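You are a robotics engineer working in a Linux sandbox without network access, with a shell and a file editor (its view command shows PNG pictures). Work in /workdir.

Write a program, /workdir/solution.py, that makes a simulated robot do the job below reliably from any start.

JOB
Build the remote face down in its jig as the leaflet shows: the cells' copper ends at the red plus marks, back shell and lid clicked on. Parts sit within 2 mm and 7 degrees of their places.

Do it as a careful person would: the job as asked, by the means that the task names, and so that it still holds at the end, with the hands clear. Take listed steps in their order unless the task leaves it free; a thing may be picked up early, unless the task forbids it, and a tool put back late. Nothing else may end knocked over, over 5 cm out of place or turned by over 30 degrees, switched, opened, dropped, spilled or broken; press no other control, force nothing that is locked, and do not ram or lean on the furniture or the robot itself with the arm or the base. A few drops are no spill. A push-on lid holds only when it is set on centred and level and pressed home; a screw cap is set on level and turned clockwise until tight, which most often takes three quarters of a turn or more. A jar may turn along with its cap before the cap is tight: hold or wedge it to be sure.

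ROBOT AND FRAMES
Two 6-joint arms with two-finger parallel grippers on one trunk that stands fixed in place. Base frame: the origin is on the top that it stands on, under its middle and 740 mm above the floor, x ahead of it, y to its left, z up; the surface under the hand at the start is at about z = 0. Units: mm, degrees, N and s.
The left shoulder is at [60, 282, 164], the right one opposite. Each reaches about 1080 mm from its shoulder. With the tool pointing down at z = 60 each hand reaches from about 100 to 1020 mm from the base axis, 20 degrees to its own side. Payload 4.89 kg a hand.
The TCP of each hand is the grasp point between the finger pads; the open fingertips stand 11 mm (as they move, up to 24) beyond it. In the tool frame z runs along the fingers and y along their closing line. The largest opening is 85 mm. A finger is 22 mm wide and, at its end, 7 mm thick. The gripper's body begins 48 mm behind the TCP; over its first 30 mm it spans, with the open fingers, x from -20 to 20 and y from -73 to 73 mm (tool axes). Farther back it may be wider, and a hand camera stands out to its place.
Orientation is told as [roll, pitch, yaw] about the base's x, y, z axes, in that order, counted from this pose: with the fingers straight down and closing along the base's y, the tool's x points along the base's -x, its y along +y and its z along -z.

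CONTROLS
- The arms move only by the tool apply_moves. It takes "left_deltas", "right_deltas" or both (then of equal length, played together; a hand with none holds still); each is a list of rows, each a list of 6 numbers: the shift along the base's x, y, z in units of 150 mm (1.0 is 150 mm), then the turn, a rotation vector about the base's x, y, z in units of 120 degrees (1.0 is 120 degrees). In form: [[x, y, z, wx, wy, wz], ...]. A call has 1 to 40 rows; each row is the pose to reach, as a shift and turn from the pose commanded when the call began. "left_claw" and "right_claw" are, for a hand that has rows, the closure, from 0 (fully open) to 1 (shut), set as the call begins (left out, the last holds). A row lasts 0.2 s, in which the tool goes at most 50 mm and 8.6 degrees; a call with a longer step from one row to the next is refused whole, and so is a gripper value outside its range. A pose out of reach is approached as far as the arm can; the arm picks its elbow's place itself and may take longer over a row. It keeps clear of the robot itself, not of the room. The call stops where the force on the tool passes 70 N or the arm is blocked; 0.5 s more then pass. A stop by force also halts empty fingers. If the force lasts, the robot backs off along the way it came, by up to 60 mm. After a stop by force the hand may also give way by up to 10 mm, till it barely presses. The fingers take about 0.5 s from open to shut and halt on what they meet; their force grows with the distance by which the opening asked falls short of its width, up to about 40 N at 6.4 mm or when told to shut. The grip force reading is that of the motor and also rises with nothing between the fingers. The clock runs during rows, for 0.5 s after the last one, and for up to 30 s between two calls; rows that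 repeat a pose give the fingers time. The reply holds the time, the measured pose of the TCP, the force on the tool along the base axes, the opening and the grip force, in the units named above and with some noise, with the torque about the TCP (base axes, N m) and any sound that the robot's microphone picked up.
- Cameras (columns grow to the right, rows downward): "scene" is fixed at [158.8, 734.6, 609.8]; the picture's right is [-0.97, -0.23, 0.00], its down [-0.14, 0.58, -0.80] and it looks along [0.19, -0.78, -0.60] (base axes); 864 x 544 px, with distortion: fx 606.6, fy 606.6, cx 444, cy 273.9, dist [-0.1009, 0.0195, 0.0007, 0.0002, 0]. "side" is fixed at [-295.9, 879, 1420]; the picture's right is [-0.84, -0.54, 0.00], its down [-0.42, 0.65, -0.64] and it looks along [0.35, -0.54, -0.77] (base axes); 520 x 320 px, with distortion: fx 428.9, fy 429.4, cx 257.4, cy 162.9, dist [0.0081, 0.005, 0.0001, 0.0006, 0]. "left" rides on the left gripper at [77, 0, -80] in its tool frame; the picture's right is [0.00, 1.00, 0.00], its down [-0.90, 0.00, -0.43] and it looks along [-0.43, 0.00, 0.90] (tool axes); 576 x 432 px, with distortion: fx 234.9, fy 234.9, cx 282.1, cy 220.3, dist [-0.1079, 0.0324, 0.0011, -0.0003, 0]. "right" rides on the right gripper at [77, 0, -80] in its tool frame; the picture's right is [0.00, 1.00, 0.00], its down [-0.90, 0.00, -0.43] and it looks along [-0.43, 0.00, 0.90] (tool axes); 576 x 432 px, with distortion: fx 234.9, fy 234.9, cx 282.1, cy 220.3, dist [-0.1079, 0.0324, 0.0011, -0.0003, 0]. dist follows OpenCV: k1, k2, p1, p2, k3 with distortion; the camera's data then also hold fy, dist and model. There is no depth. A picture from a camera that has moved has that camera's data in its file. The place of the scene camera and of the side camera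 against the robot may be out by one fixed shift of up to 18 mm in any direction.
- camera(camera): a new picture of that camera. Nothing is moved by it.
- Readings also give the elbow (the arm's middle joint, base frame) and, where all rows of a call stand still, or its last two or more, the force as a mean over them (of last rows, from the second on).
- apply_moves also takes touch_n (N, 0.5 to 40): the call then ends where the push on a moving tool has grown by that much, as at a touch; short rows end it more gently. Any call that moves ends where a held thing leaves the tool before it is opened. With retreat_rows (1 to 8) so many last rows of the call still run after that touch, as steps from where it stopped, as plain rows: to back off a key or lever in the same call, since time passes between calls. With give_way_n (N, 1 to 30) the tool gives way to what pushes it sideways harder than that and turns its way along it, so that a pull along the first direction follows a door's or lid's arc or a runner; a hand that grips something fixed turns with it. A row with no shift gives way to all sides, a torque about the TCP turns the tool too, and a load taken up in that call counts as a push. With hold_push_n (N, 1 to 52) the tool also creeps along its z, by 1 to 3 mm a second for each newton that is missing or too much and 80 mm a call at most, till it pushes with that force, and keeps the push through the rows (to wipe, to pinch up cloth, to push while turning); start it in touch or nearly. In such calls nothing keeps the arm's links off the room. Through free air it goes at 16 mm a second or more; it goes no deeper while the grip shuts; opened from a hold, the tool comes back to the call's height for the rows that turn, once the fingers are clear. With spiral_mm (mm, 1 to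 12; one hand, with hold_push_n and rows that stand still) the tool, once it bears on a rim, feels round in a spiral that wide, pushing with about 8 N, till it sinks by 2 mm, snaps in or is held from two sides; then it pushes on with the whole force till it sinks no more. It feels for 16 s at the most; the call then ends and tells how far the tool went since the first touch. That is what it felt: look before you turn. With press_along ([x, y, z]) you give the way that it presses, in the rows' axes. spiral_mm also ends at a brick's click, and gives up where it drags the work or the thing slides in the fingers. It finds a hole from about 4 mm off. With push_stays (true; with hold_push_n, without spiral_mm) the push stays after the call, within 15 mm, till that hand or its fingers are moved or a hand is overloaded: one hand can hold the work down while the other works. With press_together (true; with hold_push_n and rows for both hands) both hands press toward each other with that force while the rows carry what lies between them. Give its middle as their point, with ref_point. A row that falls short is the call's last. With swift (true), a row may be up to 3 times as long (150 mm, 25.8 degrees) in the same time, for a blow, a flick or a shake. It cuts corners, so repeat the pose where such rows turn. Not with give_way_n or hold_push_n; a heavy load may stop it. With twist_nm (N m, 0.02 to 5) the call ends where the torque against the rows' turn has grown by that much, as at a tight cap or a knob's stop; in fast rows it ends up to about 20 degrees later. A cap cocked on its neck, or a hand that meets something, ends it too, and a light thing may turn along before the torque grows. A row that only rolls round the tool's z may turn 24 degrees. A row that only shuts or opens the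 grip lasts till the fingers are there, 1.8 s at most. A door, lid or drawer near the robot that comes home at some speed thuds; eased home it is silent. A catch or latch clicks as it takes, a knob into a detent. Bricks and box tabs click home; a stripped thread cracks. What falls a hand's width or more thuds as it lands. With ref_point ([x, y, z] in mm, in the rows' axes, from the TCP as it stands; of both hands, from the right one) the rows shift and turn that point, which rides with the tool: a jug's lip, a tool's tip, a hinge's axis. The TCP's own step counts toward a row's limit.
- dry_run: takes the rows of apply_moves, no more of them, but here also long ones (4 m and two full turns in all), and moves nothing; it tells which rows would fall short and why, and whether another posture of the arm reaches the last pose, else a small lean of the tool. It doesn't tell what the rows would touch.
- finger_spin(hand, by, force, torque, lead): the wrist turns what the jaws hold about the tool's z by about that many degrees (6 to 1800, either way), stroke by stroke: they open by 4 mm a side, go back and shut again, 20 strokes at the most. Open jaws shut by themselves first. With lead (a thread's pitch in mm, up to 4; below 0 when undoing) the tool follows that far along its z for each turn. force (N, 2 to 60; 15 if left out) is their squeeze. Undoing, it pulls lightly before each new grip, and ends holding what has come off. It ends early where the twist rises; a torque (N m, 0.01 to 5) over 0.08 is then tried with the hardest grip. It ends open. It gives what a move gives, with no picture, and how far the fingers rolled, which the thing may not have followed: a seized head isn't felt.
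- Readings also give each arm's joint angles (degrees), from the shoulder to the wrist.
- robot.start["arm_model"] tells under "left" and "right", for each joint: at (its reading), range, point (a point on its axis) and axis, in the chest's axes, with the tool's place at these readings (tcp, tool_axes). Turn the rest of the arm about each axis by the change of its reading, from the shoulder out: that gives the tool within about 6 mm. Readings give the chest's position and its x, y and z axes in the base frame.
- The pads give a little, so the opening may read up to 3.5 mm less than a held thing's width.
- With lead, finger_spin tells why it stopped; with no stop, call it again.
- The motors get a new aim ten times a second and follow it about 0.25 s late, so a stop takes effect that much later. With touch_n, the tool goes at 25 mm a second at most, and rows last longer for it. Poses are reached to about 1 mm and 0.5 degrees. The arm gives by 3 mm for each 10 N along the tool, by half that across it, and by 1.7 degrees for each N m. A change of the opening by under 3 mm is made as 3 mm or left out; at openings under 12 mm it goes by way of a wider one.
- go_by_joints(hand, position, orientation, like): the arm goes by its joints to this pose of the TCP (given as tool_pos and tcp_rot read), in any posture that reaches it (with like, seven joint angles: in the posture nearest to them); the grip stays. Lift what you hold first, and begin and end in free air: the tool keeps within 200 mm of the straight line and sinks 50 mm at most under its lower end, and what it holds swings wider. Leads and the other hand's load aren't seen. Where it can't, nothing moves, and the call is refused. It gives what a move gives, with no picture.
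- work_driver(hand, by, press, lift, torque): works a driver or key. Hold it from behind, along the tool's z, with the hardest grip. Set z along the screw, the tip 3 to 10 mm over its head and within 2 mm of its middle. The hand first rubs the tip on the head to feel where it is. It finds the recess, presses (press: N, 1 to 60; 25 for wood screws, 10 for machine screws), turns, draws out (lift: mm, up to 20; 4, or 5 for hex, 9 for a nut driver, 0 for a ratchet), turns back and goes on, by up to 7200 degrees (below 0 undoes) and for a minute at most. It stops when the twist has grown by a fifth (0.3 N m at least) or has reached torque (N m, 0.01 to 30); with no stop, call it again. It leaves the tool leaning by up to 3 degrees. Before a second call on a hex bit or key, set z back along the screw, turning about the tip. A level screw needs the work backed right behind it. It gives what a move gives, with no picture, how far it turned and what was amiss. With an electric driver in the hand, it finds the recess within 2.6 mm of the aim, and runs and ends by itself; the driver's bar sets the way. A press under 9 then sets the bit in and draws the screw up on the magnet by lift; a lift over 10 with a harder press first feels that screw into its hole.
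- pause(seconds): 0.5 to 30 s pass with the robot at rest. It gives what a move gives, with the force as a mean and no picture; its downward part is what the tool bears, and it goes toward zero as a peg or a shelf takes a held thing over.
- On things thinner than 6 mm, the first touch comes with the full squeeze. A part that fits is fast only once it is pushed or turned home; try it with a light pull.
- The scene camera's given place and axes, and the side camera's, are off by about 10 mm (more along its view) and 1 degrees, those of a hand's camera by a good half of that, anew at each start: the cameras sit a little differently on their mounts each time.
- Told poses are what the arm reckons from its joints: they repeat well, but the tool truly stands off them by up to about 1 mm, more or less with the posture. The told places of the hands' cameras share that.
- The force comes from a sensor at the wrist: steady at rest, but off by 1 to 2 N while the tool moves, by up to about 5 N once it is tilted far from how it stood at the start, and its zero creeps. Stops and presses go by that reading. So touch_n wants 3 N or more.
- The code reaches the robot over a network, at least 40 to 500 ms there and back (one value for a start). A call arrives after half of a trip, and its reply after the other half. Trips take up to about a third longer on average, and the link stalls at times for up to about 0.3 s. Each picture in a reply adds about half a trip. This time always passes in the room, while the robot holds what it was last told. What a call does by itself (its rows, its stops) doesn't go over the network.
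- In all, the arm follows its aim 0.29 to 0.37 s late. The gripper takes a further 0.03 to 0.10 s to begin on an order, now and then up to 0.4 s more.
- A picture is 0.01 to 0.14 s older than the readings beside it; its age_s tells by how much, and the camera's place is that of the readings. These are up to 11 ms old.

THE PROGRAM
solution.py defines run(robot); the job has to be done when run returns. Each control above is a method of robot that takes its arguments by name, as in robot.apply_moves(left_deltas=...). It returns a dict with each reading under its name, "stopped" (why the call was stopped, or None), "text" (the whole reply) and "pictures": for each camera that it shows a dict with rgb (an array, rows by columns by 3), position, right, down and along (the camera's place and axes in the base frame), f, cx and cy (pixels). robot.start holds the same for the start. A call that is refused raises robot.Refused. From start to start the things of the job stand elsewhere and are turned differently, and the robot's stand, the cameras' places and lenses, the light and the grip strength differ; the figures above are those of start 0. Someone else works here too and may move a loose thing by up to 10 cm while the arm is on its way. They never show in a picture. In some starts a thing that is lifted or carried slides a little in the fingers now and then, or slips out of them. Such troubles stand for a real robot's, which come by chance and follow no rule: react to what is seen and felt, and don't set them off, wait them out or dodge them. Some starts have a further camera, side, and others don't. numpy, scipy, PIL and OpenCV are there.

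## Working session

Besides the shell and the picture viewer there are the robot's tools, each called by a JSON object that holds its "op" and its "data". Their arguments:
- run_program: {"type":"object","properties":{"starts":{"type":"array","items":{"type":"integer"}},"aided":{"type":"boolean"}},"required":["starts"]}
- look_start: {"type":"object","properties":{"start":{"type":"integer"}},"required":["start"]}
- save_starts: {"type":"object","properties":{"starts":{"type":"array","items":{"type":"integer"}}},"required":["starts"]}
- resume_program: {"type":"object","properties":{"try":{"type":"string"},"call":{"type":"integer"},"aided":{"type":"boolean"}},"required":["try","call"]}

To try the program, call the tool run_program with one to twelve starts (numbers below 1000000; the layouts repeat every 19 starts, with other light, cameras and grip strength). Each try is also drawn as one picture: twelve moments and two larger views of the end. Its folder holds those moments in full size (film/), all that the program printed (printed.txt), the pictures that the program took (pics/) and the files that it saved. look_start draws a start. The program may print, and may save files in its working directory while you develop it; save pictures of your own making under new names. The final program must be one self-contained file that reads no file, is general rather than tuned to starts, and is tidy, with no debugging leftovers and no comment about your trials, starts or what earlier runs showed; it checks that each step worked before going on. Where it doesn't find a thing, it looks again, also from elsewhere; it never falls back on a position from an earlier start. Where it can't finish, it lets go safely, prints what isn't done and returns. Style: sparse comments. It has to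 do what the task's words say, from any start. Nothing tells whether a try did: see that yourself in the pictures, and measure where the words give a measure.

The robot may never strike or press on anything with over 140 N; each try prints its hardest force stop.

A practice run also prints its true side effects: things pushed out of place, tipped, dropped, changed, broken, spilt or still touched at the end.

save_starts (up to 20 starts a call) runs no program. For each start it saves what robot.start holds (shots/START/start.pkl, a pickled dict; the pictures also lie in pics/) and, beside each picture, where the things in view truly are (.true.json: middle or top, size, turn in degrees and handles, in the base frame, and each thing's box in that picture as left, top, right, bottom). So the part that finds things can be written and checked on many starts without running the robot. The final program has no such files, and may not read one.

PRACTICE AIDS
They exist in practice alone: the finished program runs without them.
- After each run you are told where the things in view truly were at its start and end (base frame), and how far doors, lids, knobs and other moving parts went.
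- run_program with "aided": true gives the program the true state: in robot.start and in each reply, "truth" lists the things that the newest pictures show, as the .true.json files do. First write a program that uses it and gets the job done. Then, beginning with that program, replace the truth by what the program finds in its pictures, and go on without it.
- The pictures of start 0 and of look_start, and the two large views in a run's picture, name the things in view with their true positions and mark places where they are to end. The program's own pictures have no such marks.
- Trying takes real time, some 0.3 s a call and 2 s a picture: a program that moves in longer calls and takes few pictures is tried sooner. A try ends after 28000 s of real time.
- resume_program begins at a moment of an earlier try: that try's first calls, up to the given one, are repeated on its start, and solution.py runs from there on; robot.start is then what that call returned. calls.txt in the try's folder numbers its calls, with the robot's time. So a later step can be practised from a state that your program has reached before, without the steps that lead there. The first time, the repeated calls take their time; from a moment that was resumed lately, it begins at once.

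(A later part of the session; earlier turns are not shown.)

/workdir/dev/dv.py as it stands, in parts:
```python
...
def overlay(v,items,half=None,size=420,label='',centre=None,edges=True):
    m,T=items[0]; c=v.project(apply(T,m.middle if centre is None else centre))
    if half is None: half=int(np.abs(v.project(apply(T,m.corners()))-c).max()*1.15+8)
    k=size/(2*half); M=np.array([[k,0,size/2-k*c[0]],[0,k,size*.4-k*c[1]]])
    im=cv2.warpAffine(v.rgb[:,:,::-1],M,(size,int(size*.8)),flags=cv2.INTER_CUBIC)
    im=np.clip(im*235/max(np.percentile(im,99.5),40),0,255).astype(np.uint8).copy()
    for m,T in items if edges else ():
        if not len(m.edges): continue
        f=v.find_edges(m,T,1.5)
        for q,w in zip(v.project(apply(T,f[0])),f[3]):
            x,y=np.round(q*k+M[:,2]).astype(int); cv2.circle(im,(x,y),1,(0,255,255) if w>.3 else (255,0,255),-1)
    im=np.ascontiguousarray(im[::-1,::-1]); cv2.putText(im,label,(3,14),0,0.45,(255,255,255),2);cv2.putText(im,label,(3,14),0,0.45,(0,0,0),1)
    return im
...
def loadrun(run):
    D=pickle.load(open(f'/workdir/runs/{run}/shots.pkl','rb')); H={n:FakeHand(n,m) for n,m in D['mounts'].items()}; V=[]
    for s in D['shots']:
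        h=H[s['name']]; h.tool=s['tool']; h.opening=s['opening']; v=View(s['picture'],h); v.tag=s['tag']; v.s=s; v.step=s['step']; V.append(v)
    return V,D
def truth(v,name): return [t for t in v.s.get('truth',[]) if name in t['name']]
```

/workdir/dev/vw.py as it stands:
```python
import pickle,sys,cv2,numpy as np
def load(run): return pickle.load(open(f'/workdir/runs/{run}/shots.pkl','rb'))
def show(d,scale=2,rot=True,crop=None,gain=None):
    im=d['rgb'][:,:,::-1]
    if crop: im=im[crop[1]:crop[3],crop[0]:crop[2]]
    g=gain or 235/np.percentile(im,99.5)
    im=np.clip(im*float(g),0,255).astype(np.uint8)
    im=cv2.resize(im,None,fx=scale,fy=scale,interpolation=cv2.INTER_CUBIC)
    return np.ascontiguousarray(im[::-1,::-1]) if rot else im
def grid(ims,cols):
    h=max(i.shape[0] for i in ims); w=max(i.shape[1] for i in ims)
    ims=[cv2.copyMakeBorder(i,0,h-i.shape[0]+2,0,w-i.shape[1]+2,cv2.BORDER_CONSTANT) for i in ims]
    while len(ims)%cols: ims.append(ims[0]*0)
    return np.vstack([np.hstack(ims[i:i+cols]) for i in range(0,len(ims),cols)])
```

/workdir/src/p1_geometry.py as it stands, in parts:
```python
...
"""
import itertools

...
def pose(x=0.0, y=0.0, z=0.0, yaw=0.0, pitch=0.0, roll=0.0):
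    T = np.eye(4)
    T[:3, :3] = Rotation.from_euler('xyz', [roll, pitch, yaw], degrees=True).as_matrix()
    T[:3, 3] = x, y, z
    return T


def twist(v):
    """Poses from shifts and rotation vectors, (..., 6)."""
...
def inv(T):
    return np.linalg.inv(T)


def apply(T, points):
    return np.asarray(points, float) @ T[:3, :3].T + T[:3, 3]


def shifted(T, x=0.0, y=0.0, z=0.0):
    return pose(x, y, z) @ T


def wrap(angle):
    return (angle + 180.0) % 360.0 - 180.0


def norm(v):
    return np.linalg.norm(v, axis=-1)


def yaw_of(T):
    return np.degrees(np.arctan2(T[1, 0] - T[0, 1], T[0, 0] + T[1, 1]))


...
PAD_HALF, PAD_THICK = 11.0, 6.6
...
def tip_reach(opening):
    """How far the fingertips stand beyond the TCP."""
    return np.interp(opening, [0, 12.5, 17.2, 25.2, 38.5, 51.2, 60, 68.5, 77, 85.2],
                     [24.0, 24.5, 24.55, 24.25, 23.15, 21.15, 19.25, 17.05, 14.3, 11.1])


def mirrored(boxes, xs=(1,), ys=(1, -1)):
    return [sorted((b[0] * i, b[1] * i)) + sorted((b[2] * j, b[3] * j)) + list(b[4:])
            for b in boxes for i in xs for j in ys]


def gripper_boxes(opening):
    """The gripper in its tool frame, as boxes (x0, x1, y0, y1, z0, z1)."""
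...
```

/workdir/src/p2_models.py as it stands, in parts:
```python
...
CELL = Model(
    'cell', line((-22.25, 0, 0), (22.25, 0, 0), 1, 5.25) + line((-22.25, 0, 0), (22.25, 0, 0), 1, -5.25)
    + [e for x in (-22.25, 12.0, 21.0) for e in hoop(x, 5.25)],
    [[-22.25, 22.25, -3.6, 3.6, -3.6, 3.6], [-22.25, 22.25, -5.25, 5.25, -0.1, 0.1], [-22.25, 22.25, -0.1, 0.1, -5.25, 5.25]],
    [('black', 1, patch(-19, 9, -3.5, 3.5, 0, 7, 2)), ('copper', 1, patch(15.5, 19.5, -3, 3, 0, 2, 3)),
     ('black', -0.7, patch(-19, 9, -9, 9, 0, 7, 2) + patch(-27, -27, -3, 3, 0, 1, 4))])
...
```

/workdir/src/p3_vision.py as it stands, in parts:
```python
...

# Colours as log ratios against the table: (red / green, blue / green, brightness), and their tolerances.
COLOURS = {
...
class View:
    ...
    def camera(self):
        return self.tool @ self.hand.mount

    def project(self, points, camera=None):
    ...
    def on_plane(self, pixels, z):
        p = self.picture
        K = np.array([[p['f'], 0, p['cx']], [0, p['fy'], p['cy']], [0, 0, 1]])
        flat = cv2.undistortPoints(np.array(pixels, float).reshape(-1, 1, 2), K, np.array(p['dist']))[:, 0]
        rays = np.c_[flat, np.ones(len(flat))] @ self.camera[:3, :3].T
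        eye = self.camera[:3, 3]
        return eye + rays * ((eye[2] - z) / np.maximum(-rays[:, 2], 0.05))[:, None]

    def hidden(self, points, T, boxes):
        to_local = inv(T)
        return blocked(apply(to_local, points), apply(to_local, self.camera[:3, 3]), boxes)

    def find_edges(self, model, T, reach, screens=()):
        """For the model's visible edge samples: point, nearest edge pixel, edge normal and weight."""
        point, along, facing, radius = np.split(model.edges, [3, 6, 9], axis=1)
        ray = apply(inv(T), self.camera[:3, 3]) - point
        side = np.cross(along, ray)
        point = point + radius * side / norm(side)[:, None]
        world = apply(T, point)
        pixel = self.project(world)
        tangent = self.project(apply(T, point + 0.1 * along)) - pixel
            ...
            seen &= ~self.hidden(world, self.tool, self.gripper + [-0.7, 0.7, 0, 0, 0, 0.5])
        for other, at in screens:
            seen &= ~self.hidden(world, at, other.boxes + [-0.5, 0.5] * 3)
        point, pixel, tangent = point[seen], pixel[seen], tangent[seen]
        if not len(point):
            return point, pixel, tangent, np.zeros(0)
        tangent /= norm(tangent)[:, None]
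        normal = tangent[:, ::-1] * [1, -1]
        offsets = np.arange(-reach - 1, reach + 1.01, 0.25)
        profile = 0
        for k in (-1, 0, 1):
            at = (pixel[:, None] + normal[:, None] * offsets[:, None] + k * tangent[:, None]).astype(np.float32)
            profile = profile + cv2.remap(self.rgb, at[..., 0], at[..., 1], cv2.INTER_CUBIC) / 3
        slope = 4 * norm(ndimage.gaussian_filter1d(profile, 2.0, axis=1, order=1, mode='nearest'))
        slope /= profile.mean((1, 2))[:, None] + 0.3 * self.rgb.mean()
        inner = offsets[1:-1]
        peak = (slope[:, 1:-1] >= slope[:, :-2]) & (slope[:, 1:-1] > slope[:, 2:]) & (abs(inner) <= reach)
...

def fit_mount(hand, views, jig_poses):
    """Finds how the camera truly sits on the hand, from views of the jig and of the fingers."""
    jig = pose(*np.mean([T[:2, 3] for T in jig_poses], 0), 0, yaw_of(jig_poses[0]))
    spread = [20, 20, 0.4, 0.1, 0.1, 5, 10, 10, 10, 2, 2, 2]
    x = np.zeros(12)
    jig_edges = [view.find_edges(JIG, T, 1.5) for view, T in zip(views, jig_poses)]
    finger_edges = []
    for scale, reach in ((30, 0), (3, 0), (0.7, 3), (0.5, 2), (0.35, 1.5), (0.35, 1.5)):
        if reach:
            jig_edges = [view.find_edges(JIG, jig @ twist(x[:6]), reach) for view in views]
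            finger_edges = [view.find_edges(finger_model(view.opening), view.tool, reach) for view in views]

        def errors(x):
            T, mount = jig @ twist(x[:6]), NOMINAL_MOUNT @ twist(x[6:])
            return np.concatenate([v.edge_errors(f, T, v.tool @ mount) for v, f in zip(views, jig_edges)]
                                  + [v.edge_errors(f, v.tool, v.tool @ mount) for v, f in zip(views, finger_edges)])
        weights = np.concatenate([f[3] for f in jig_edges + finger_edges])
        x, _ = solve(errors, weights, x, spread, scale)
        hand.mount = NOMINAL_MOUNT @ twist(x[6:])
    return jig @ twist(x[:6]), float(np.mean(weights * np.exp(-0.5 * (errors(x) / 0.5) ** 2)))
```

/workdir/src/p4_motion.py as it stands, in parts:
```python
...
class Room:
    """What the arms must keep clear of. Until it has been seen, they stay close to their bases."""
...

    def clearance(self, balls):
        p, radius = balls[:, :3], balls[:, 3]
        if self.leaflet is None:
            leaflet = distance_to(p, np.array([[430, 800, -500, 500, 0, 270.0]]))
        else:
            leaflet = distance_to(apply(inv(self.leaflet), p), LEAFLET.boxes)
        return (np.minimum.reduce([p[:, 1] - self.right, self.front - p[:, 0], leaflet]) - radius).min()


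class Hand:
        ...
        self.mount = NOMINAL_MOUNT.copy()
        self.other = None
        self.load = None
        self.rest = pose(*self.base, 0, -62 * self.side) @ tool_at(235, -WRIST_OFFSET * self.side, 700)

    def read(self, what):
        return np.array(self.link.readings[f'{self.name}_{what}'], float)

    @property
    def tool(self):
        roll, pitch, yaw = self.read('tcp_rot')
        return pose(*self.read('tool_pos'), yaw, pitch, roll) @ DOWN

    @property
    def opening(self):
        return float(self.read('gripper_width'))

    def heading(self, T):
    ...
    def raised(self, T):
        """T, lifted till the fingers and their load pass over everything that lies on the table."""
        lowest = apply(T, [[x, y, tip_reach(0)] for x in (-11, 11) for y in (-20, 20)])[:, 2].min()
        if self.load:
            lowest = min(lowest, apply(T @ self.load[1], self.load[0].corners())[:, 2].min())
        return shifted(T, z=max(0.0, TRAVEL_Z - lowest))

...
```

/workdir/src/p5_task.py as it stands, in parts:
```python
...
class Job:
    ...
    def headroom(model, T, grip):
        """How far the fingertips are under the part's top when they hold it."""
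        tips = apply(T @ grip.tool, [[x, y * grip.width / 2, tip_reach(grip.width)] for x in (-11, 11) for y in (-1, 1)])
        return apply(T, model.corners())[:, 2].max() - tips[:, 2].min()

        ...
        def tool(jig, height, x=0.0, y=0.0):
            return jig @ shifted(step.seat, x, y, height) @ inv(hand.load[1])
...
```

View /workdir/tmp/a.png

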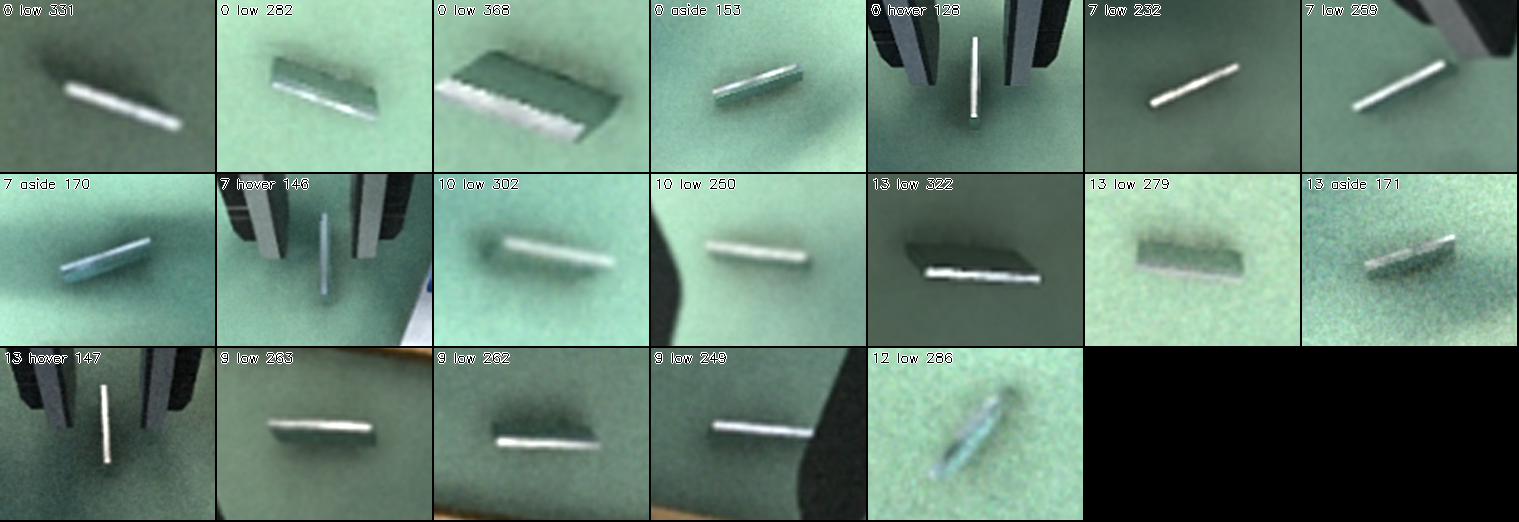

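```bash
cd /workdir/dev && cat > t12.py <<'E'
from dv import *
ims=[];S={}
for run in ['011_start0','011_start13']:
    V,D=loadrun(run)
    for v in V:
        if v.step in(7,9) and v.tag in('aside','hover','lifted','pressed'):
            t=min(truth(v,'cell' if v.step==7 else 'lid'),key=lambda t:norm(np.array(t['centre'])-v.tool[:3,3]))
            d=norm(np.array(t['centre'])-v.camera[:3,3])
            ims.append(overlay(v,[(CELL,pose(*t['centre']))],int(235*(34 if v.step==7 else 48)/d),380,f"{run[9:]} {v.tag} {t['yaw']} {t['size']}",edges=False))
            if v.step==7:
                b=cv2.blur(v.rgb,(3,3))+3; L=np.log(b); F=np.dstack([L[...,0]-L[...,1]+.23,L[...,2]-L[...,1]+.14,L[...,1]-4.42])
                T=pose(*t['centre'],t['yaw'])
                q=np.round(v.project(apply(T,[(-10,0,0),(3,0,0),(17,0,3),(17,2,3)]))).astype(int); print(v.tag,*[F[y,x] for x,y in q])
cv2.imwrite('../tmp/a.png',grid([np.clip((i/255.)**.8*255,0,255).astype(np.uint8) for i in ims],4))
E
python t12.py
```

```text
aside [ 0.23  0.2  -1.12] [ 0.19  0.19 -1.27] [ 0.65 -0.23 -0.27] [ 0.75 -0.47 -0.54]
hover [ 0.21  0.15 -0.77] [ 0.21  0.18 -1.24] [ 0.73 -0.48 -0.36] [ 0.77 -0.53 -0.49]
lifted [ 0.3   0.22 -1.82] [ 0.19  0.11 -2.06] [ 0.74 -0.42 -0.65] [ 0.72 -0.53 -0.68]
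pressed [ 0.21  0.15 -0.12] [ 0.21  0.17 -0.28] [ 0.74 -0.37 -0.35] [ 0.78 -0.49 -0.46]
aside [ 0.2   0.08 -2.14] [ 0.19  0.19 -2.08] [ 0.82 -0.9  -1.11] [ 0.79 -0.79 -0.96]
hover [ 0.2   0.11 -0.42] [ 0.2   0.11 -0.97] [ 0.72 -0.48 -1.01] [ 0.68 -0.35 -0.95]
lifted [ 0.17  0.12 -1.05] [ 0.2   0.09 -2.41] [ 0.65 -0.24 -1.54] [ 0.64 -0.3  -1.41]
pressed [ 0.2   0.15 -0.11] [ 0.19  0.16 -0.09] [ 0.69 -0.35 -0.43] [ 0.72 -0.49 -0.53]
```

View /workdir/tmp/a.png

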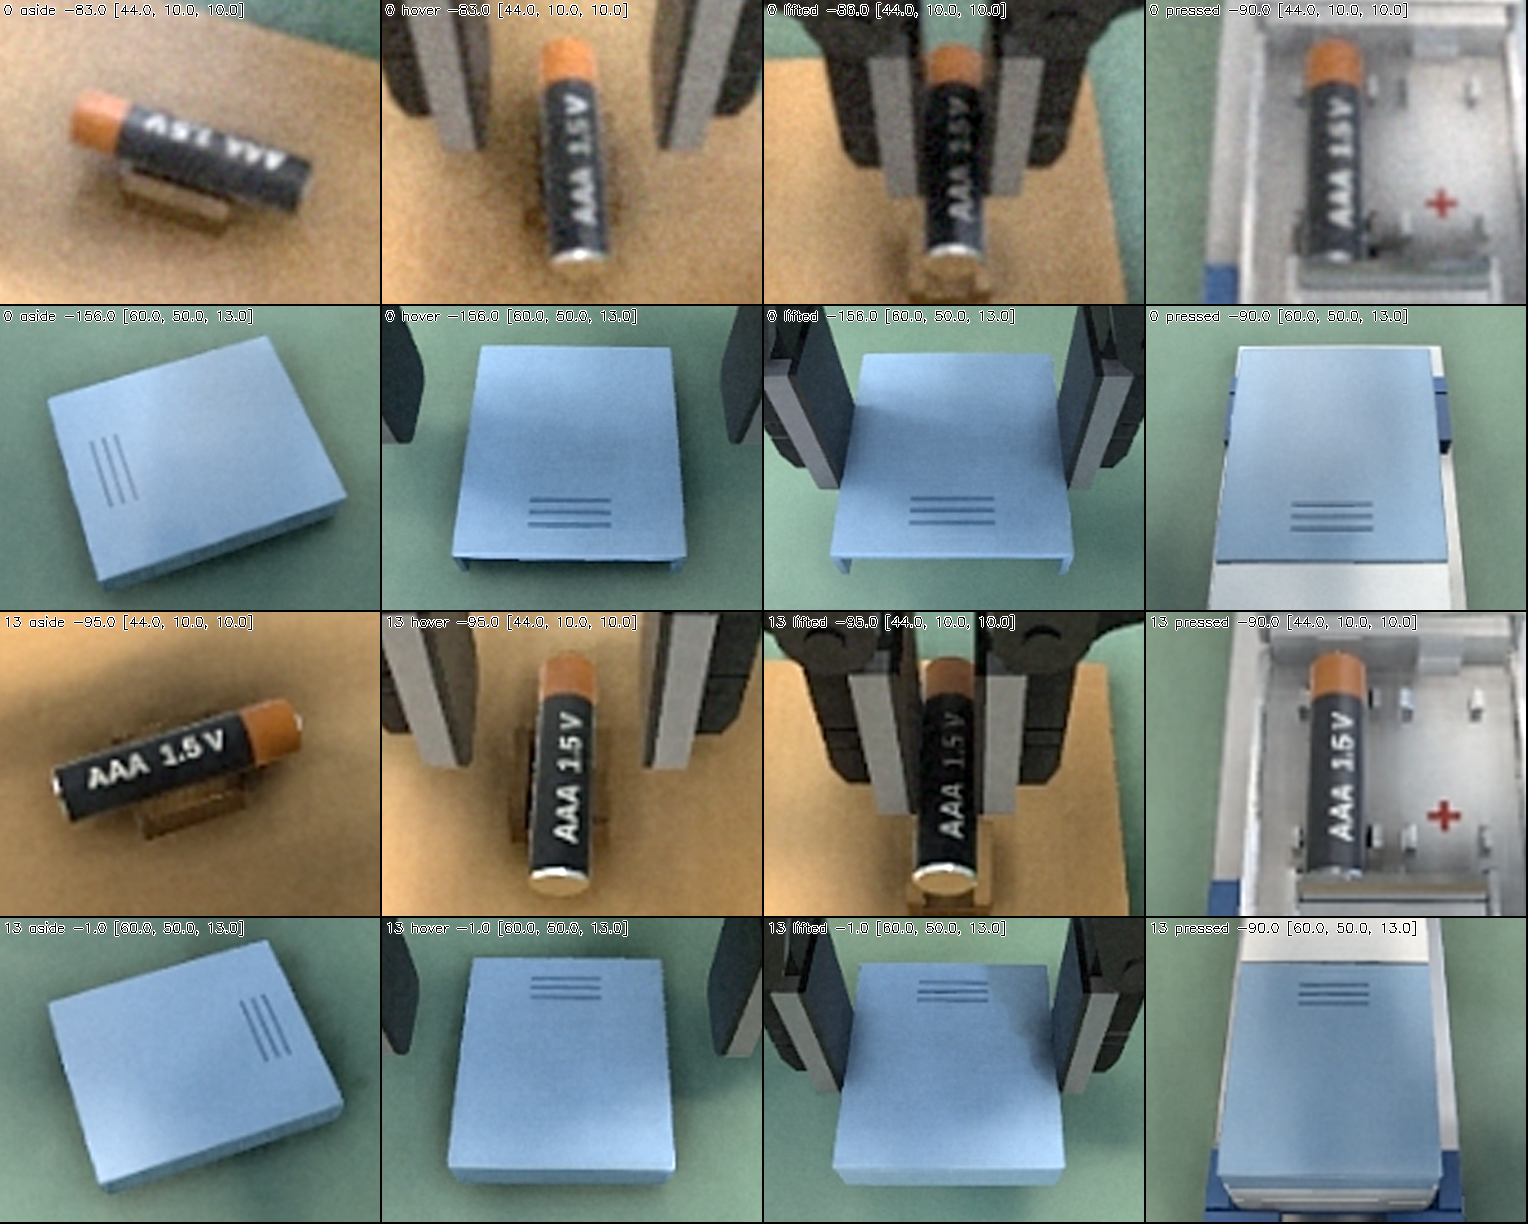

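```bash
cd /workdir && cat > src/p2_models.py <<'E'


# ---------------------------------------------------------------- models of the parts
# A part's x axis points to the remote's infrared end, its z axis up as it lies in the jig.

def line(a, b, gap=0.0, radius=0.0):
    """Edge samples: point, direction, facing normal, and the radius of a round outline."""
    a, b = np.array(a, float), np.array(b, float)
    length = norm(b - a)
    n = int(np.clip((length - 2 * gap) / 1.3, 1, 36))
    t = gap + (np.arange(n) + 0.5) / n * (length - 2 * gap)
    return [np.r_[a + s * (b - a) / length, (b - a) / length, 0, 0, 0, radius] for s in t]


def rectangle(x, y, z, half_x, half_y, gap=0.6):
    corners = [(x + i * half_x, y + j * half_y, z) for i, j in ((1, 1), (-1, 1), (-1, -1), (1, -1))]
    return [e for k in range(4) for e in line(corners[k - 1], corners[k], gap)]


def uprights(xs, half_y, z0, z1):
    return [e for x in xs for y in (-half_y, half_y) for e in line((x, y, z0), (x, y, z1), 0.8)]


def compass(n):
    angles = np.arange(n) * 2 * np.pi / n
    return np.c_[np.cos(angles), np.sin(angles)]


def circle(x, y, z, radius, n=8):
    return [np.r_[x + radius * c, y + radius * s, z, -s, c, 0, 0, 0, 0, 0] for c, s in compass(n)]


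def hoop(x, radius):
    return [np.r_[x, radius * c, radius * s, 0, -s, c, 0, c, s, 0] for c, s in compass(24)]


def both_sides(edges, xs=(1,)):
    return [e * np.r_[[i, j, 1] * 3, 1] for e in edges for i in xs for j in (1, -1)]


def plus_mark(x, y, z):
    arm = both_sides(line((1.2, 0.6, 0), (2.9, 0.6, 0)) + line((0.6, 1.2, 0), (0.6, 2.9, 0)), (1, -1))
    return [e + np.r_[x, y, z, np.zeros(7)] for e in arm * 3]


def patch(x0, x1, y0, y1, z, nx=3, ny=3):
    return [(x, y, z) for x in np.linspace(x0, x1, nx) for y in np.linspace(y0, y1, ny)]


def ring(half_x, half_y, z):
    return patch(-half_x, half_x, -half_y, half_y, z, 6, 2) + patch(-half_x, half_x, -half_y, half_y, z, 2, 6)


def outline(colour, half_x, half_y, height, margin):
    """Probes that expect the colour just inside a box's outline and not just outside it."""
    return [(colour, 1, ring(half_x - margin, half_y - margin, height)),
            (colour, -1, ring(half_x + margin, half_y + margin, height), ring(half_x + margin, half_y + margin, 0))]


class Model:
    """Edges for exact fits, boxes for hiding and collisions, colour probes for searches.

    A probe is (colour, weight, points[, points]); of paired points the poorer match counts.
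    The rests are poses, on the table or raised, from which searches start.
    """

    def __init__(self, name, edges, boxes, probes=(), rests=(pose(),), symmetric=False):
        self.name, self.rests = name, rests
        self.edges = np.array(edges, float).reshape(-1, 10)
        self.boxes = np.array(boxes, float).reshape(-1, 6)
        self.probes = [(p[0], p[1], np.array(p[2:], float)) for p in probes]
        self.low, self.high = self.boxes[:, 0::2].min(0), self.boxes[:, 1::2].max(0)
        self.middle = (self.low + self.high) / 2
        self.corners = np.array(list(itertools.product(*zip(self.low, self.high))))
        self.symmetries = [pose(), pose(yaw=180)][:1 + symmetric]

    def half_turned(self, T, axis):
        return T @ pose(*self.middle, **{axis: 180}) @ pose(*-self.middle)


KEYS = [((i - 1.5) * 12.5, (j - 1) * 12.5) for i in range(4) for j in range(3)]

JIG = Model(
    'front shell',
    both_sides(line((61, 32.75, 13), (84, 32.75, 13), 0.6) + line((84, 13.7, 13), (84, 32.75, 13), 0.6)
               + line((61, 25.6, 13), (61, 32.75, 13), 0.6) + line((77, 13.7, 13), (84, 13.7, 13), 0.6)
               + line((84, 13.7, 4.6), (84, 32.75, 4.6), 0.6) + line((61, 25.6, 4.6), (61, 32.75, 4.6), 0.6)
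               + uprights((61, 84), 32.75, 4.6, 13), (1, -1))
    + rectangle(0, 0, 4.6, 104.5, 34.2, 2)
    + [e for x, y in KEYS for e in rectangle(x - 31.2, y, 11, 3.5, 5, 2)]
    + rectangle(9, 0, 11, 4.8, 11.3, 2) + rectangle(45, 0, 11, 15.4, 14.4, 2),
    [[-104.5, 104.5, -34.2, 34.2, 0, 4.6], [-76.4, 76.4, -25.2, 25.2, 9, 11]]
    + mirrored([[61, 84, 25.3, 32.75, 4.6, 13], [76.8, 84, 13.7, 32.75, 4.6, 13]], (1, -1))
    + mirrored([[-76.4, 76.4, 23.2, 25.2, 9, 16], [74.5, 76.4, 8.3, 25.2, 9, 16], [-76.4, -74.5, -1, 25.2, 9, 16],
                [24.7, 65.3, 17.3, 19.3, 9, 14], [24.7, 26.7, -1, 19.3, 9, 14], [63.3, 65.3, -1, 19.3, 9, 14],
                [69.3, 71.3, 5, 13.4, 9, 16], [18, 23, 10.5, 15.5, 9, 16.1], [-65.5, -60.5, 9.5, 14.5, 9, 16.1]]),
    [('navy', 2, [(i * x, j * y, 13) for i in (1, -1) for j in (1, -1)
                  for x, y in ((64, 29), (70, 29), (76, 29), (81, 29), (80.5, 22), (80.5, 16.5))]),
     ('navy', -1, [(i * x, j * y, 13) for i in (1, -1) for j in (1, -1) for x, y in ((54, 29), (92, 22), (70, 19), (81, 5))]),
     ('neutral', 1, patch(-100, 100, -8, 8, 8, 9, 2))])

DISPLAY = Model(
    'display', rectangle(0, 0, 4.3, 18, 17) + rectangle(0, 0, 0, 18, 17) + rectangle(-15.25, 0, 4.8, 1.75, 14),
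    [[-18, 18, -17, 17, 0, 4.3]],
    [('pink', 1, patch(-15.2, -15.2, -12.5, 12.5, 4.6, 1, 8)), ('neutral', 1, patch(-10, 15.5, -14.5, 14.5, 4.3, 4, 4)),
     ('neutral', -0.5, ring(20.5, 19.5, 4.3), ring(20.5, 19.5, 0))], [pose(z=17), pose()])

MAT = Model(
    'key mat',
    rectangle(0, 0, 3.3, 25, 19, 3) + rectangle(0, 0, 0, 25, 19, 3) + [e for x, y in KEYS for e in circle(x, y, 3.5, 1.75)],
    [[-25, 25, -19, 19, 0, 3.3], [-22, 22, -17, 17, -3, 0]],
    outline('neutral', 25, 19, 3.3, 2.5)
    + [('spot', 1, [(x, y, 3.4) for x, y in KEYS]), ('spot', -1, patch(-12.5, 12.5, -6.25, 6.25, 3.3, 3, 2))],
    [pose(z=20), pose(z=3)], symmetric=True)

BUTTON = Model(
    'power button', rectangle(0, 0, 4, 6.5, 14, 2) + rectangle(0, 0, 0, 6.5, 14, 2) + circle(0, 0, 4.2, 1.75, 12),
    [[-6.4, 6.4, -13.8, 13.8, 0, 4], [-4.5, 4.5, -11, 11, -4, 0]],
    outline('orange', 6.4, 13.8, 4, 2) + [('spot', 0.3, [(0, 0, 4.1)])], [pose(z=21), pose(z=4)], symmetric=True)

WINDOW_PROFILE = [(-2.3, 0), (-2.3, 11), (0.1, 11), (0.1, 8), (1.9, 8), (2.3, 3), (2.3, 0)]
WINDOW = Model(
    'red window',
    both_sides([e for z in (0, 11.5) for a, b in zip(WINDOW_PROFILE, WINDOW_PROFILE[1:]) for e in line((*a, z), (*b, z), 0.2)])
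    + uprights((-2.3, 0.1), 11, 0, 11.5) + uprights((1.9,), 8, 0, 11.5),
    [[-2.3, 0.1, -11, 11, 0, 11.5], [-1, 1.9, -8, 8, 0, 11.5], [-1, 2.3, -3, 3, 0, 11.5]],
    [('red', 1, [(x, y, z) for x in (-1.5, 1.2) for y in (-7, 0, 7) for z in (1.5, 6, 10.5)]
      + [(-1.1, y, z) for y in (-10, 10) for z in (1.5, 6, 10.5)]),
     ('red', -0.5, patch(-1, 1, -14, 14, 10, 2, 2) + patch(-1, 1, -14, 14, 2, 2, 2))],
    [pose(), pose(z=8), pose(z=2.3, pitch=90), pose(z=2.3, pitch=-90)])

BOARD = Model(
    'circuit board',
    rectangle(0, 0, 1.6, 67, 20, 2) + rectangle(0, 0, 0, 67, 20, 2) + both_sides(rectangle(-15, 9.5, 1.8, 3.25, 3.25) * 2)
    + circle(21.5, -13, 1.6, 1.8) + circle(-62, 12, 1.6, 1.8) + circle(3, 0, 9.6, 6, 24) + rectangle(38.5, 0, 3, 5.8, 5.8),
    [[-67, 67, -20, 20, 0, 1.6], [-2, 8, -5, 5, 1, 9.6], [32.7, 44.3, -5.8, 5.8, 1, 3]],
    outline('green', 67, 20, 1.6, 3)
    + [('green', -0.5, patch(-15, -15, -9.5, 9.5, 1.8, 1, 2) + patch(36, 41, -3, 3, 3, 2, 2) + [(3, 0, 9.6)]),
       ('green', 0.5, patch(15, 15, -12, 12, 1.6, 1, 2) + patch(-41, -36, -3, 3, 1.6, 2, 2))], [pose(z=17), pose(z=2)])

BACK = Model(
    'back shell',
    both_sides(line((-15.8, 25.2, 17.5), (76.4, 25.2, 17.5), 1) + line((-76.4, 25.2, 8.3), (-16, 25.2, 8.3), 1)
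               + line((-76.4, 25.2, 0), (76.4, 25.2, 0), 1) + line((76.4, 0, 17.5), (76.4, 25.2, 17.5), 0.6)
               + line((-15.8, 0, 17.5), (-15.8, 25.2, 17.5), 0.6) + line((-76.4, 0, 8.3), (-76.4, 25.2, 8.3), 0.6)
               + line((-76.4, 0, 0), (-76.4, 25.2, 0), 0.6) + line((76.4, 8.3, 0), (76.4, 25.2, 0), 0.6))
    + uprights((76.4,), 25.2, 0, 17.5) + uprights((-76.4,), 25.2, 0, 8.3)
    + plus_mark(-36, 9.5, 5.1) + plus_mark(-52, -9.5, 5.1),
    [[-15.8, 76.4, -25.2, 25.2, 0, 17.5], [-76.4, 0, -25.2, 25.2, 0, 5], [-76.4, -74.4, -25.2, 25.2, 0, 8.3],
     [-21.5, -15, -23, 23, 0, 14.7], [-72, -64.3, -17, 17, 0, 10.7], [-70, 70, -23, 23, -4, 0]]
    + mirrored([[-76.4, 0, 23.2, 25.2, 0, 8.3]]
               + [[x - 2.2, x + 2.2, y - 1, y + 1, 0, 10] for x in (-58, -30) for y in (2.9, 16.1)]),
    [('neutral', 1, patch(-12, 73, -22, 22, 17.5, 7, 3) + patch(-73, -26, -21, 21, 7, 4, 2)),
     ('neutral', -1, ring(80.4, 29.2, 17.5), ring(80.4, 29.2, 0)),
     ('spot', 0.4, [(-36, 9.5, 5), (-52, -9.5, 5)]), ('spot', -0.4, patch(0, 66, -15, 15, 17.5, 6, 2))],
    [pose(z=12), pose(z=4)])

PLATE = Model(
    'contact plate', rectangle(0, 0, 10.5, 1.0, 14.7) + rectangle(0, 0, 0, 1.5, 15),
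    [[-1.5, 1.5, -15, 15, 0, 10.5]],
    [('spot', 1, patch(0, 0, -13, 13, 10.5, 1, 10)), ('neutral', 0.5, patch(0, 0, -13, 13, 10.5, 1, 10)),
     ('spot', -0.7, patch(0, 0, -19, 19, 10.5, 1, 2) + patch(0, 0, -23, 23, 10.5, 1, 2)),
     ('spot', -0.7, ring(7, 20, 10.5), ring(7, 20, 0)), ('neutral', -0.5, patch(-5, 5, -12, 12, 10.5, 2, 4))],
    [pose(), pose(z=8)], symmetric=True)

CELL = Model(
    'cell', line((-22, 0, 0), (21, 0, 0), 1, 5.1) + line((-22, 0, 0), (21, 0, 0), 1, -5.1)
    + [e for x in (-21.5, 12.0, 21.0) for e in hoop(x, 5.1)],
    [[-22.1, 22.1, -3.6, 3.6, -3.6, 3.6], [-22.1, 22.1, -5.1, 5.1, -0.1, 0.1], [-22.1, 22.1, -0.1, 0.1, -5.1, 5.1]],
    [('copper', 1, patch(15, 19, -2.5, 2.5, 1, 3, 3)), ('neutral', 0.6, patch(-18, 8, -3, 3, 1, 7, 2)),
     ('dark', 0.6, patch(-18, 8, -3.5, 3.5, 0, 7, 2)), ('dark', -0.6, patch(-18, 8, -9, 9, 0, 7, 2)),
     ('copper', -0.4, patch(15, 19, -9, 9, 0, 2, 2) + [(27, 0, 0)])], [pose(z=19), pose(z=5.1)])

LID = Model(
    'battery lid',
    rectangle(0, 0, 9.2, 30, 25.1, 1) + both_sides(line((-30, 25.1, 0), (30, 25.1, 0), 1) + line((-30, 0, 0), (-30, 25.1, 0), 1))
    + uprights((-30, 30), 25.1, 0, 9.2) + [e for x in (17.4, 20, 22.6) for e in line((x, -9, 9.2), (x, 9, 9.2), 1)],
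    [[-30, 30, -25.1, 25.1, 0, 9.2], [-25, 25, -23, 23, -3.8, 0]],
    outline('blue', 30, 25.1, 9.2, 2.5), [pose(z=3.8)])

LEAFLET = Model(
    'leaflet', [], [[-210, 210, -97 + 0.51 * z, 97, z, z + 15] for z in range(0, 265, 15)],
    [('neutral', 1, [(x, -96 + 0.51 * z, z) for x in np.linspace(-200, 200, 11) for z in (10, 40)]),
     ('table', 1, patch(-200, 200, -107, -107, 0, 11, 1)), ('table', 0.7, patch(-222, 222, -96, -90, 0, 2, 3))])


def finger_model(opening):
    y, tip = opening / 2, tip_reach(opening)
    edges = line((-PAD_HALF, y, tip - 34), (-PAD_HALF, y, tip - 4)) + line((-7, y, tip), (7, y, tip)) * 2
    return Model('fingers', both_sides(edges), gripper_boxes(opening)[:2])
E
python - <<'E'
p=open('/workdir/src/p3_vision.py').read()
a=p.index("# Colours as log"); b=p.index("    @property\n    def camera")
p=p[:a]+'''# Colours are logarithms of red / green, blue / green and green. The ranges are counted from the table's colour.
TABLE_HUE = np.array([-0.23, -0.14])
COLOURS = {
    'table': ((-0.07, -0.07, -1.0), (0.07, 0.07, 0.6)),
    'neutral': ((0.13, 0.09, -3.0), (0.3, 0.25, 2.0)),
    'dark': ((0.05, -0.05, -9.0), (0.4, 0.35, -0.8)),
    'navy': ((-0.5, 0.38, -1.5), (0.1, 1.2, 0.2)),
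    'blue': ((-0.12, 0.26, -0.7), (0.1, 0.5, 1.0)),
    'green': ((-3.0, -1.5, -1.5), (-0.17, -0.08, 1.0)),
    'orange': ((0.68, -3.0, -1.0), (1.5, -0.38, 1.0)),
    'copper': ((0.64, -1.5, -1.5), (1.1, -0.22, 0.5)),
    'pink': ((0.48, 0.27, -1.2), (1.3, 0.8, 0.6)),
    'red': ((0.42, 0.06, -3.0), (3.0, 0.6, 0.6)),
}
COLOUR_FADE = np.array([0.08, 0.08, 0.35])
GRID = 4


class View:
    """A picture of a hand camera with the hand's pose."""

    def __init__(self, picture, hand):
        self.hand, self.tool, self.opening = hand, hand.tool, hand.opening
        self.picture = picture
        self.rgb = picture['rgb'].astype(np.float32)
        self.gripper = gripper_boxes(self.opening)
        self.grid = np.mgrid[GRID // 2:self.rgb.shape[0]:GRID, GRID // 2:self.rgb.shape[1]:GRID][::-1].transpose(1, 2, 0)
        self.maps = {}

'''+p[b:]
a=p.index("    def find_edges"); b=p.index("        offsets = np.arange")
p=p[:a]+'''    @functools.cached_property
    def colours(self):
        red, green, blue = np.log(cv2.GaussianBlur(self.rgb, (0, 0), 0.7) + 3).transpose(2, 0, 1)
        colours = np.dstack([red - green, blue - green, green])
        table = colours[(abs(colours[..., :2] - TABLE_HUE) < 0.1).all(2)]
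        return colours - (np.median(table, 0) if len(table) > 5000 else np.r_[TABLE_HUE, np.median(green)]).astype(np.float32)

    @functools.cached_property
    def free(self):
        """Where the picture shows the bench, and neither the fingers nor the leaflet or a wall."""
        room, ground = self.hand.room, self.on_plane(self.grid, 10)
        free = ~self.hidden(ground, self.tool, self.gripper + [-1, 1] * 3) & room.holds(ground)
        if room.leaflet is not None:
            free &= ~self.hidden(ground, room.leaflet, LEAFLET.boxes[::2] + [-8, 8, -5, 0, 0, 15])
        return cv2.resize(free.reshape(self.grid.shape[:2]).astype(np.float32), self.rgb.shape[1::-1])

    def likeness(self, colour, blur=0.0):
        """From 0 to 1, how well each pixel has the colour; a 'spot' is anything small that stands out."""
        if (colour, blur) not in self.maps:
            if blur:
                like = cv2.GaussianBlur(self.likeness(colour), (0, 0), blur)
            elif colour == 'spot':
                fine = self.colours * np.float32([2.5, 2.5, 1])
                around = (cv2.medianBlur(np.clip(fine * 32 + 128.5, 0, 255).astype(np.uint8), 17) - np.float32(128)) / 32
                like = np.clip((norm(fine - around) - 0.12) / 0.25, 0, 1)
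            else:
                low, high = COLOURS[colour]
                like = np.clip(1 - np.maximum(low - self.colours, self.colours - high) / COLOUR_FADE, 0, 1).prod(2)
            self.maps[colour, blur] = like.astype(np.float32)
        return self.maps[colour, blur]

    def sample(self, image, points):
        pixel = self.project(points).astype(np.float32)
        return cv2.remap(image, pixel[..., 0], pixel[..., 1], cv2.INTER_LINEAR)

    def match(self, model, poses, blur=0.0, masked=True):
        """How well the colours fit the model at each of the poses, 1 at best."""
        total = 0
        for colour, weight, points in model.probes:
            world = [carry(poses, p) for p in points]
            like = np.minimum.reduce([self.sample(self.likeness(colour, blur), w) for w in world])
            seen = self.sample(self.free if masked else np.ones(self.rgb.shape[:2], np.float32), world[0])
            total = total + weight * (like * seen).sum(1) / np.maximum(seen.sum(1), 0.7 * seen.shape[1])
        return total / sum(max(0, probe[1]) for probe in model.probes)

    def visible_edges(self, model, T, screens=()):
        """The model's edge samples that are in sight: point, pixel and direction in the picture."""
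        point, along, facing, radius = np.split(model.edges, [3, 6, 9], axis=1)
        ray = apply(inv(T), self.camera[:3, 3]) - point
        side = np.cross(along, ray)
        point = point + radius * side / norm(side)[:, None]
        world = apply(T, point)
        pixel = self.project(world)
        tangent = self.project(apply(T, point + 0.1 * along)) - pixel
        seen = (pixel > 10).all(1) & (pixel < np.array(self.rgb.shape[1::-1]) - 10).all(1) & (norm(tangent) > 0.03)
        seen &= (facing * ray).sum(1) >= 0.25 * norm(facing) * norm(ray)
        seen &= ~self.hidden(world, T, model.boxes)
        if model.name != 'fingers':
            seen &= ~self.hidden(world, self.tool, self.gripper + [-0.7, 0.7, 0, 0, 0, 0.5])
        for other, at in screens:
            seen &= ~self.hidden(world, at, other.boxes + [-0.5, 0.5] * 3)
        return point[seen], pixel[seen], tangent[seen] / norm(tangent[seen])[:, None]

    @functools.cached_property
    def gradients(self):
        smooth = cv2.GaussianBlur(self.rgb, (0, 0), 0.9)
        scale = 8 * (cv2.blur(smooth.mean(2), (7, 7)) + 0.3 * self.rgb.mean())[..., None]
        x, y = (cv2.Sobel(smooth, cv2.CV_32F, *order) / scale for order in ((1, 0), (0, 1)))
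        return np.dstack([(y * y).sum(2), -2 * (x * y).sum(2), (x * x).sum(2)])

    def edge_match(self, edges, poses):
        """For each pose, the share of the given edge samples that fall on an edge running their way."""
        point, _, (tx, ty) = edges[0], edges[1], edges[2].T
        if len(point) < 5:
            return np.zeros(len(poses))
        energy = self.sample(self.gradients, carry(poses, point))
        across = (energy * np.c_[ty * ty, tx * ty, tx * tx][:, ::-1]).sum(2)
        slope = np.sqrt(np.maximum(2 * across - energy[..., 0] - energy[..., 2], 0))
        return (slope / (slope + 0.1)).mean(1)

    def find_edges(self, model, T, reach, screens=()):
        """For the model's visible edge samples: point, nearest edge pixel, edge normal and weight."""
        point, pixel, tangent = self.visible_edges(model, T, screens)
        if not len(point):
            return point, pixel, tangent, np.zeros(0)
        normal = tangent[:, ::-1] * [1, -1]
'''+p[b:]
p=p.replace("energy * np.c_[ty * ty, tx * ty, tx * tx][:, ::-1]","energy * np.c_[tx * tx, tx * ty, ty * ty]")
p=p.replace("point, _, (tx, ty) = edges[0], edges[1], edges[2].T","point, (tx, ty) = edges[0], edges[2].T")
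a=p.index("def fit_mount")
p=p[:a]+'''def climb(score, T, centre, spread, rounds=5):
    """Random search for a better pose, with shifts along the base's axes and turns about the centre."""
    random, pivot = np.random.default_rng(0), pose(*apply(T, centre))
    x, spread = np.zeros(6), np.asarray(spread, float)
    for k in range(rounds):
        tries = x + random.normal(size=(300, 6)) * spread * 0.6 ** k
        tries[0] = x
        poses = pivot @ twist(tries) @ inv(pivot) @ T
        scores = score(poses)
        x = tries[scores.argmax()]
    return poses[scores.argmax()], scores.max()


def search(model, view, count=3):
    """The likeliest poses of the model anywhere in the picture, as (score, pose)."""
    colour, _, points = model.probes[0]
    anchor = points[0][norm(points[0] - model.middle).argmin()]
    like = cv2.dilate(view.likeness(colour, 0.7) * view.free, np.ones((GRID, GRID)))
    pixels = view.grid[like[view.grid[..., 1], view.grid[..., 0]] > 0.45]
    if not len(pixels):
        return []
    size = norm(model.high - model.low)
    turns = twist(np.outer(np.arange(0, 360 / len(model.symmetries), 7.5), np.eye(6)[5]))
    starts = []
    for rest in model.rests:
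        seeds = view.on_plane(pixels, apply(rest, anchor)[2])
        spacing = 2.0
        while len(seeds) > 600:
            spacing *= 1.2
            seeds = seeds[np.unique(np.round(seeds[:, :2] / spacing), axis=0, return_index=True)[1]]
        poses = np.repeat((turns @ rest)[None], len(seeds), 0)
        poses[..., :3, 3] += seeds[:, None] - carry(turns @ rest, anchor[None])[:, 0]
        starts.append(poses.reshape(-1, 4, 4))
    scores = np.concatenate([view.match(model, poses, 1.5) for poses in starts])
    starts, found = np.concatenate(starts), []
    middles = carry(starts, model.middle[None])[:, 0]
    for _ in range(count):
        best = scores.argmax()
        if scores[best] > 0.15:
            T, score = climb(lambda poses: view.match(model, poses, 0.7), starts[best], model.middle, [3, 3, 0, 0, 0, 4], 4)
            found.append((score, T))
        scores[norm(middles - middles[best]) < 0.4 * size + 5] = -1
    return sorted(found, key=lambda item: -item[0])


'''+p[a:]
open('/workdir/src/p3_vision.py','w').write(p)
p=open('/workdir/src/p1_geometry.py').read()
p=p.replace("import itertools","import functools\nimport itertools")
p=p.replace("def shifted(",'''def carry(poses, points):
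    """The points at each of many poses."""
    return points @ poses[:, :3, :3].transpose(0, 2, 1) + poses[:, None, :3, 3]


def shifted(''')
open('/workdir/src/p1_geometry.py','w').write(p)
p=open('/workdir/src/p4_motion.py').read()
p=p.replace("model.corners()","model.corners").replace("[0].corners()","[0].corners")
p=p.replace("""    def clearance(self, balls):
        p, radius""","""    def holds(self, points):
        x, y = points[:, 0], points[:, 1]
        return (x > 20) & (x < self.front) & (y > self.right) & (y < 700)

    def clearance(self, balls):
        p, radius""")
open('/workdir/src/p4_motion.py','w').write(p)
p=open('/workdir/dev/dv.py').read().replace("m.corners()","m.corners")
p=p.replace("""    return V,D""","""    room=Room(); K={}
    for s in D['shots'][::-1]:
        for t in s.get('truth',[]): K[t['name']]=t
    j=K['front shell']['centre']; room.right,room.front,room.leaflet=j[1]-610,j[0]+472,pose(*K['leaflet']['centre'][:2],0,K['leaflet']['yaw'])
    for h in H.values(): h.room=room
    return V,D
TRUE={'display':DISPLAY,'orange power button':BUTTON,'key mat':MAT,'red window':WINDOW,'circuit board':BOARD,'back shell':BACK,'contact plate':PLATE,'small black cell':CELL,'battery lid':LID}""")
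open('/workdir/dev/dv.py','w').write(p)
E
sed -i 's/model.corners()/model.corners/' src/p5_task.py
cd dev; cat > t13.py <<'E'
"""global search on the survey views"""
from dv import *
import time
only=sys.argv[1].split(',') if sys.argv[1]!='all' else None
for run in sys.argv[2:]:
    V,D=loadrun(run); S=[v for v in V if v.tag=='low' and v.step==0][:6]; K={}
    for v in V[:14]:
        for t in v.s['truth']:
            if v.tag in('low','high','calib'): K[t['name'],tuple(np.round(np.array(t['centre'])/5))]=t
    out=[];t0=time.time()
    for n,M in TRUE.items():
        if only and not any(o in n for o in only): continue
        C=sorted([(s,i,T) for i,v in enumerate(S) for s,T in search(M,v)],key=lambda c:-c[0])
        tr=[t for (k,_),t in K.items() if k==n]
        def err(T):
            t=min(tr,key=lambda t:norm(apply(T,M.middle)[:2]-t['centre'][:2])); return norm(apply(T,M.middle)[:2]-t['centre'][:2]), wrap(yaw_of(T)-t['yaw'])
        good=[c for c in C if err(c[2])[0]<22]; bad=[c for c in C if err(c[2])[0]>=22]
        g=f"{good[0][0]:.2f} d{err(good[0][2])[0]:.0f} a{err(good[0][2])[1]:.0f}" if good else 'NONE'
        out.append(f"{n.split()[-1]} {g} /{bad[0][0] if bad else 0:.2f}"+(f" !!{apply(bad[0][2],M.middle).round()}" if bad and (not good or bad[0][0]>good[0][0]) else ''))
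    print(run,f'{time.time()-t0:.0f}s',' | '.join(out))
E
python t13.py all 011_start0 011_start7 011_start10 011_start13 013_start9 013_start12
```

```text
011_start0 12s display 0.99 d1 a1 /0.48 | button 0.97 d2 a-180 /0.57 | mat 0.97 d1 a-179 /0.48 | window NONE /0.69 !![295. 220.  14.] | board 0.98 d1 a1 /0.56 | shell 1.00 d0 a0 /0.74 | plate 1.00 d1 a-0 /0.68 | cell 0.89 d21 a-4 /0.64 | lid 0.44 d3 a-2 /0.33
011_start7 9s display 1.00 d1 a-1 /0.99 | button 0.97 d2 a-179 /0.53 | mat 0.83 d16 a180 /0.51 | window NONE /0.72 !![253. 202.  14.] | board 0.94 d0 a-0 /0.58 | shell 1.00 d1 a0 /0.82 | plate 0.95 d1 a-180 /0.84 | cell 0.84 d7 a-0 /0.65 | lid NONE /0.28 !![ 280. -111.    6.]
011_start10 7s display 1.00 d3 a0 /0.44 | button 0.99 d1 a-179 /0.56 | mat 0.98 d1 a180 /0.48 | window 0.77 d2 a-3 /0.64 | board 0.97 d2 a0 /0.55 | shell 1.00 d7 a-1 /0.82 | plate 0.92 d1 a1 /0.84 | cell 0.86 d3 a-2 /0.87 !![ 196. -354.    5.] | lid NONE /0.29 !![288. -99.   6.]
011_start13 7s display 0.99 d13 a-1 /0.46 | button 0.98 d0 a-180 /0.92 | mat 0.98 d2 a179 /0.56 | window 0.79 d3 a-1 /0.58 | board 0.80 d3 a-1 /0.51 | shell 1.00 d1 a0 /0.68 | plate 0.94 d2 a-179 /0.83 | cell 0.85 d19 a-1 /0.62 | lid 0.71 d2 a0 /0.49
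013_start9 9s display 1.00 d1 a1 /0.46 | button 0.95 d0 a180 /0.63 | mat 0.98 d0 a-180 /0.47 | window 0.87 d1 a171 /0.75 | board 0.37 d17 a-23 /0.42 !![258. 262.   7.] | shell NONE /0.75 !![204. 586.  11.] | plate 0.99 d2 a1 /0.79 | cell 0.87 d10 a-3 /0.69 | lid 0.99 d2 a0 /0.36
013_start12 10s display 1.00 d0 a0 /0.46 | button 0.94 d1 a177 /0.48 | mat 0.98 d0 a180 /0.42 | window 0.98 d2 a-142 /0.82 | board 0.72 d3 a1 /0.45 | shell 1.00 d1 a-0 /0.76 | plate NONE /0.92 !![ 312. -405.   13.] | cell 0.84 d4 a0 /0.82 | lid 0.99 d2 a179 /0.47
```

```bash
cd /workdir/dev && cat > sv.py <<'E'
from dv import *
ims=[]
for run in sys.argv[2:]:
    V,D=loadrun(run)
    for v in [v for v in V if v.tag in sys.argv[1].split(',')]:
        im=np.clip((v.rgb[...,::-1]/200)**.8*255,0,255); im[...,2]+=60*(1-v.free); im=np.clip(im,0,255).astype(np.uint8).copy()
        ims.append(cv2.resize(im,None,fx=.85,fy=.85,interpolation=cv2.INTER_AREA))
cv2.imwrite('../tmp/a.png',grid(ims[:12],3))
E
python sv.py low 013_start9 013_start12
```

```text
(no output)
```

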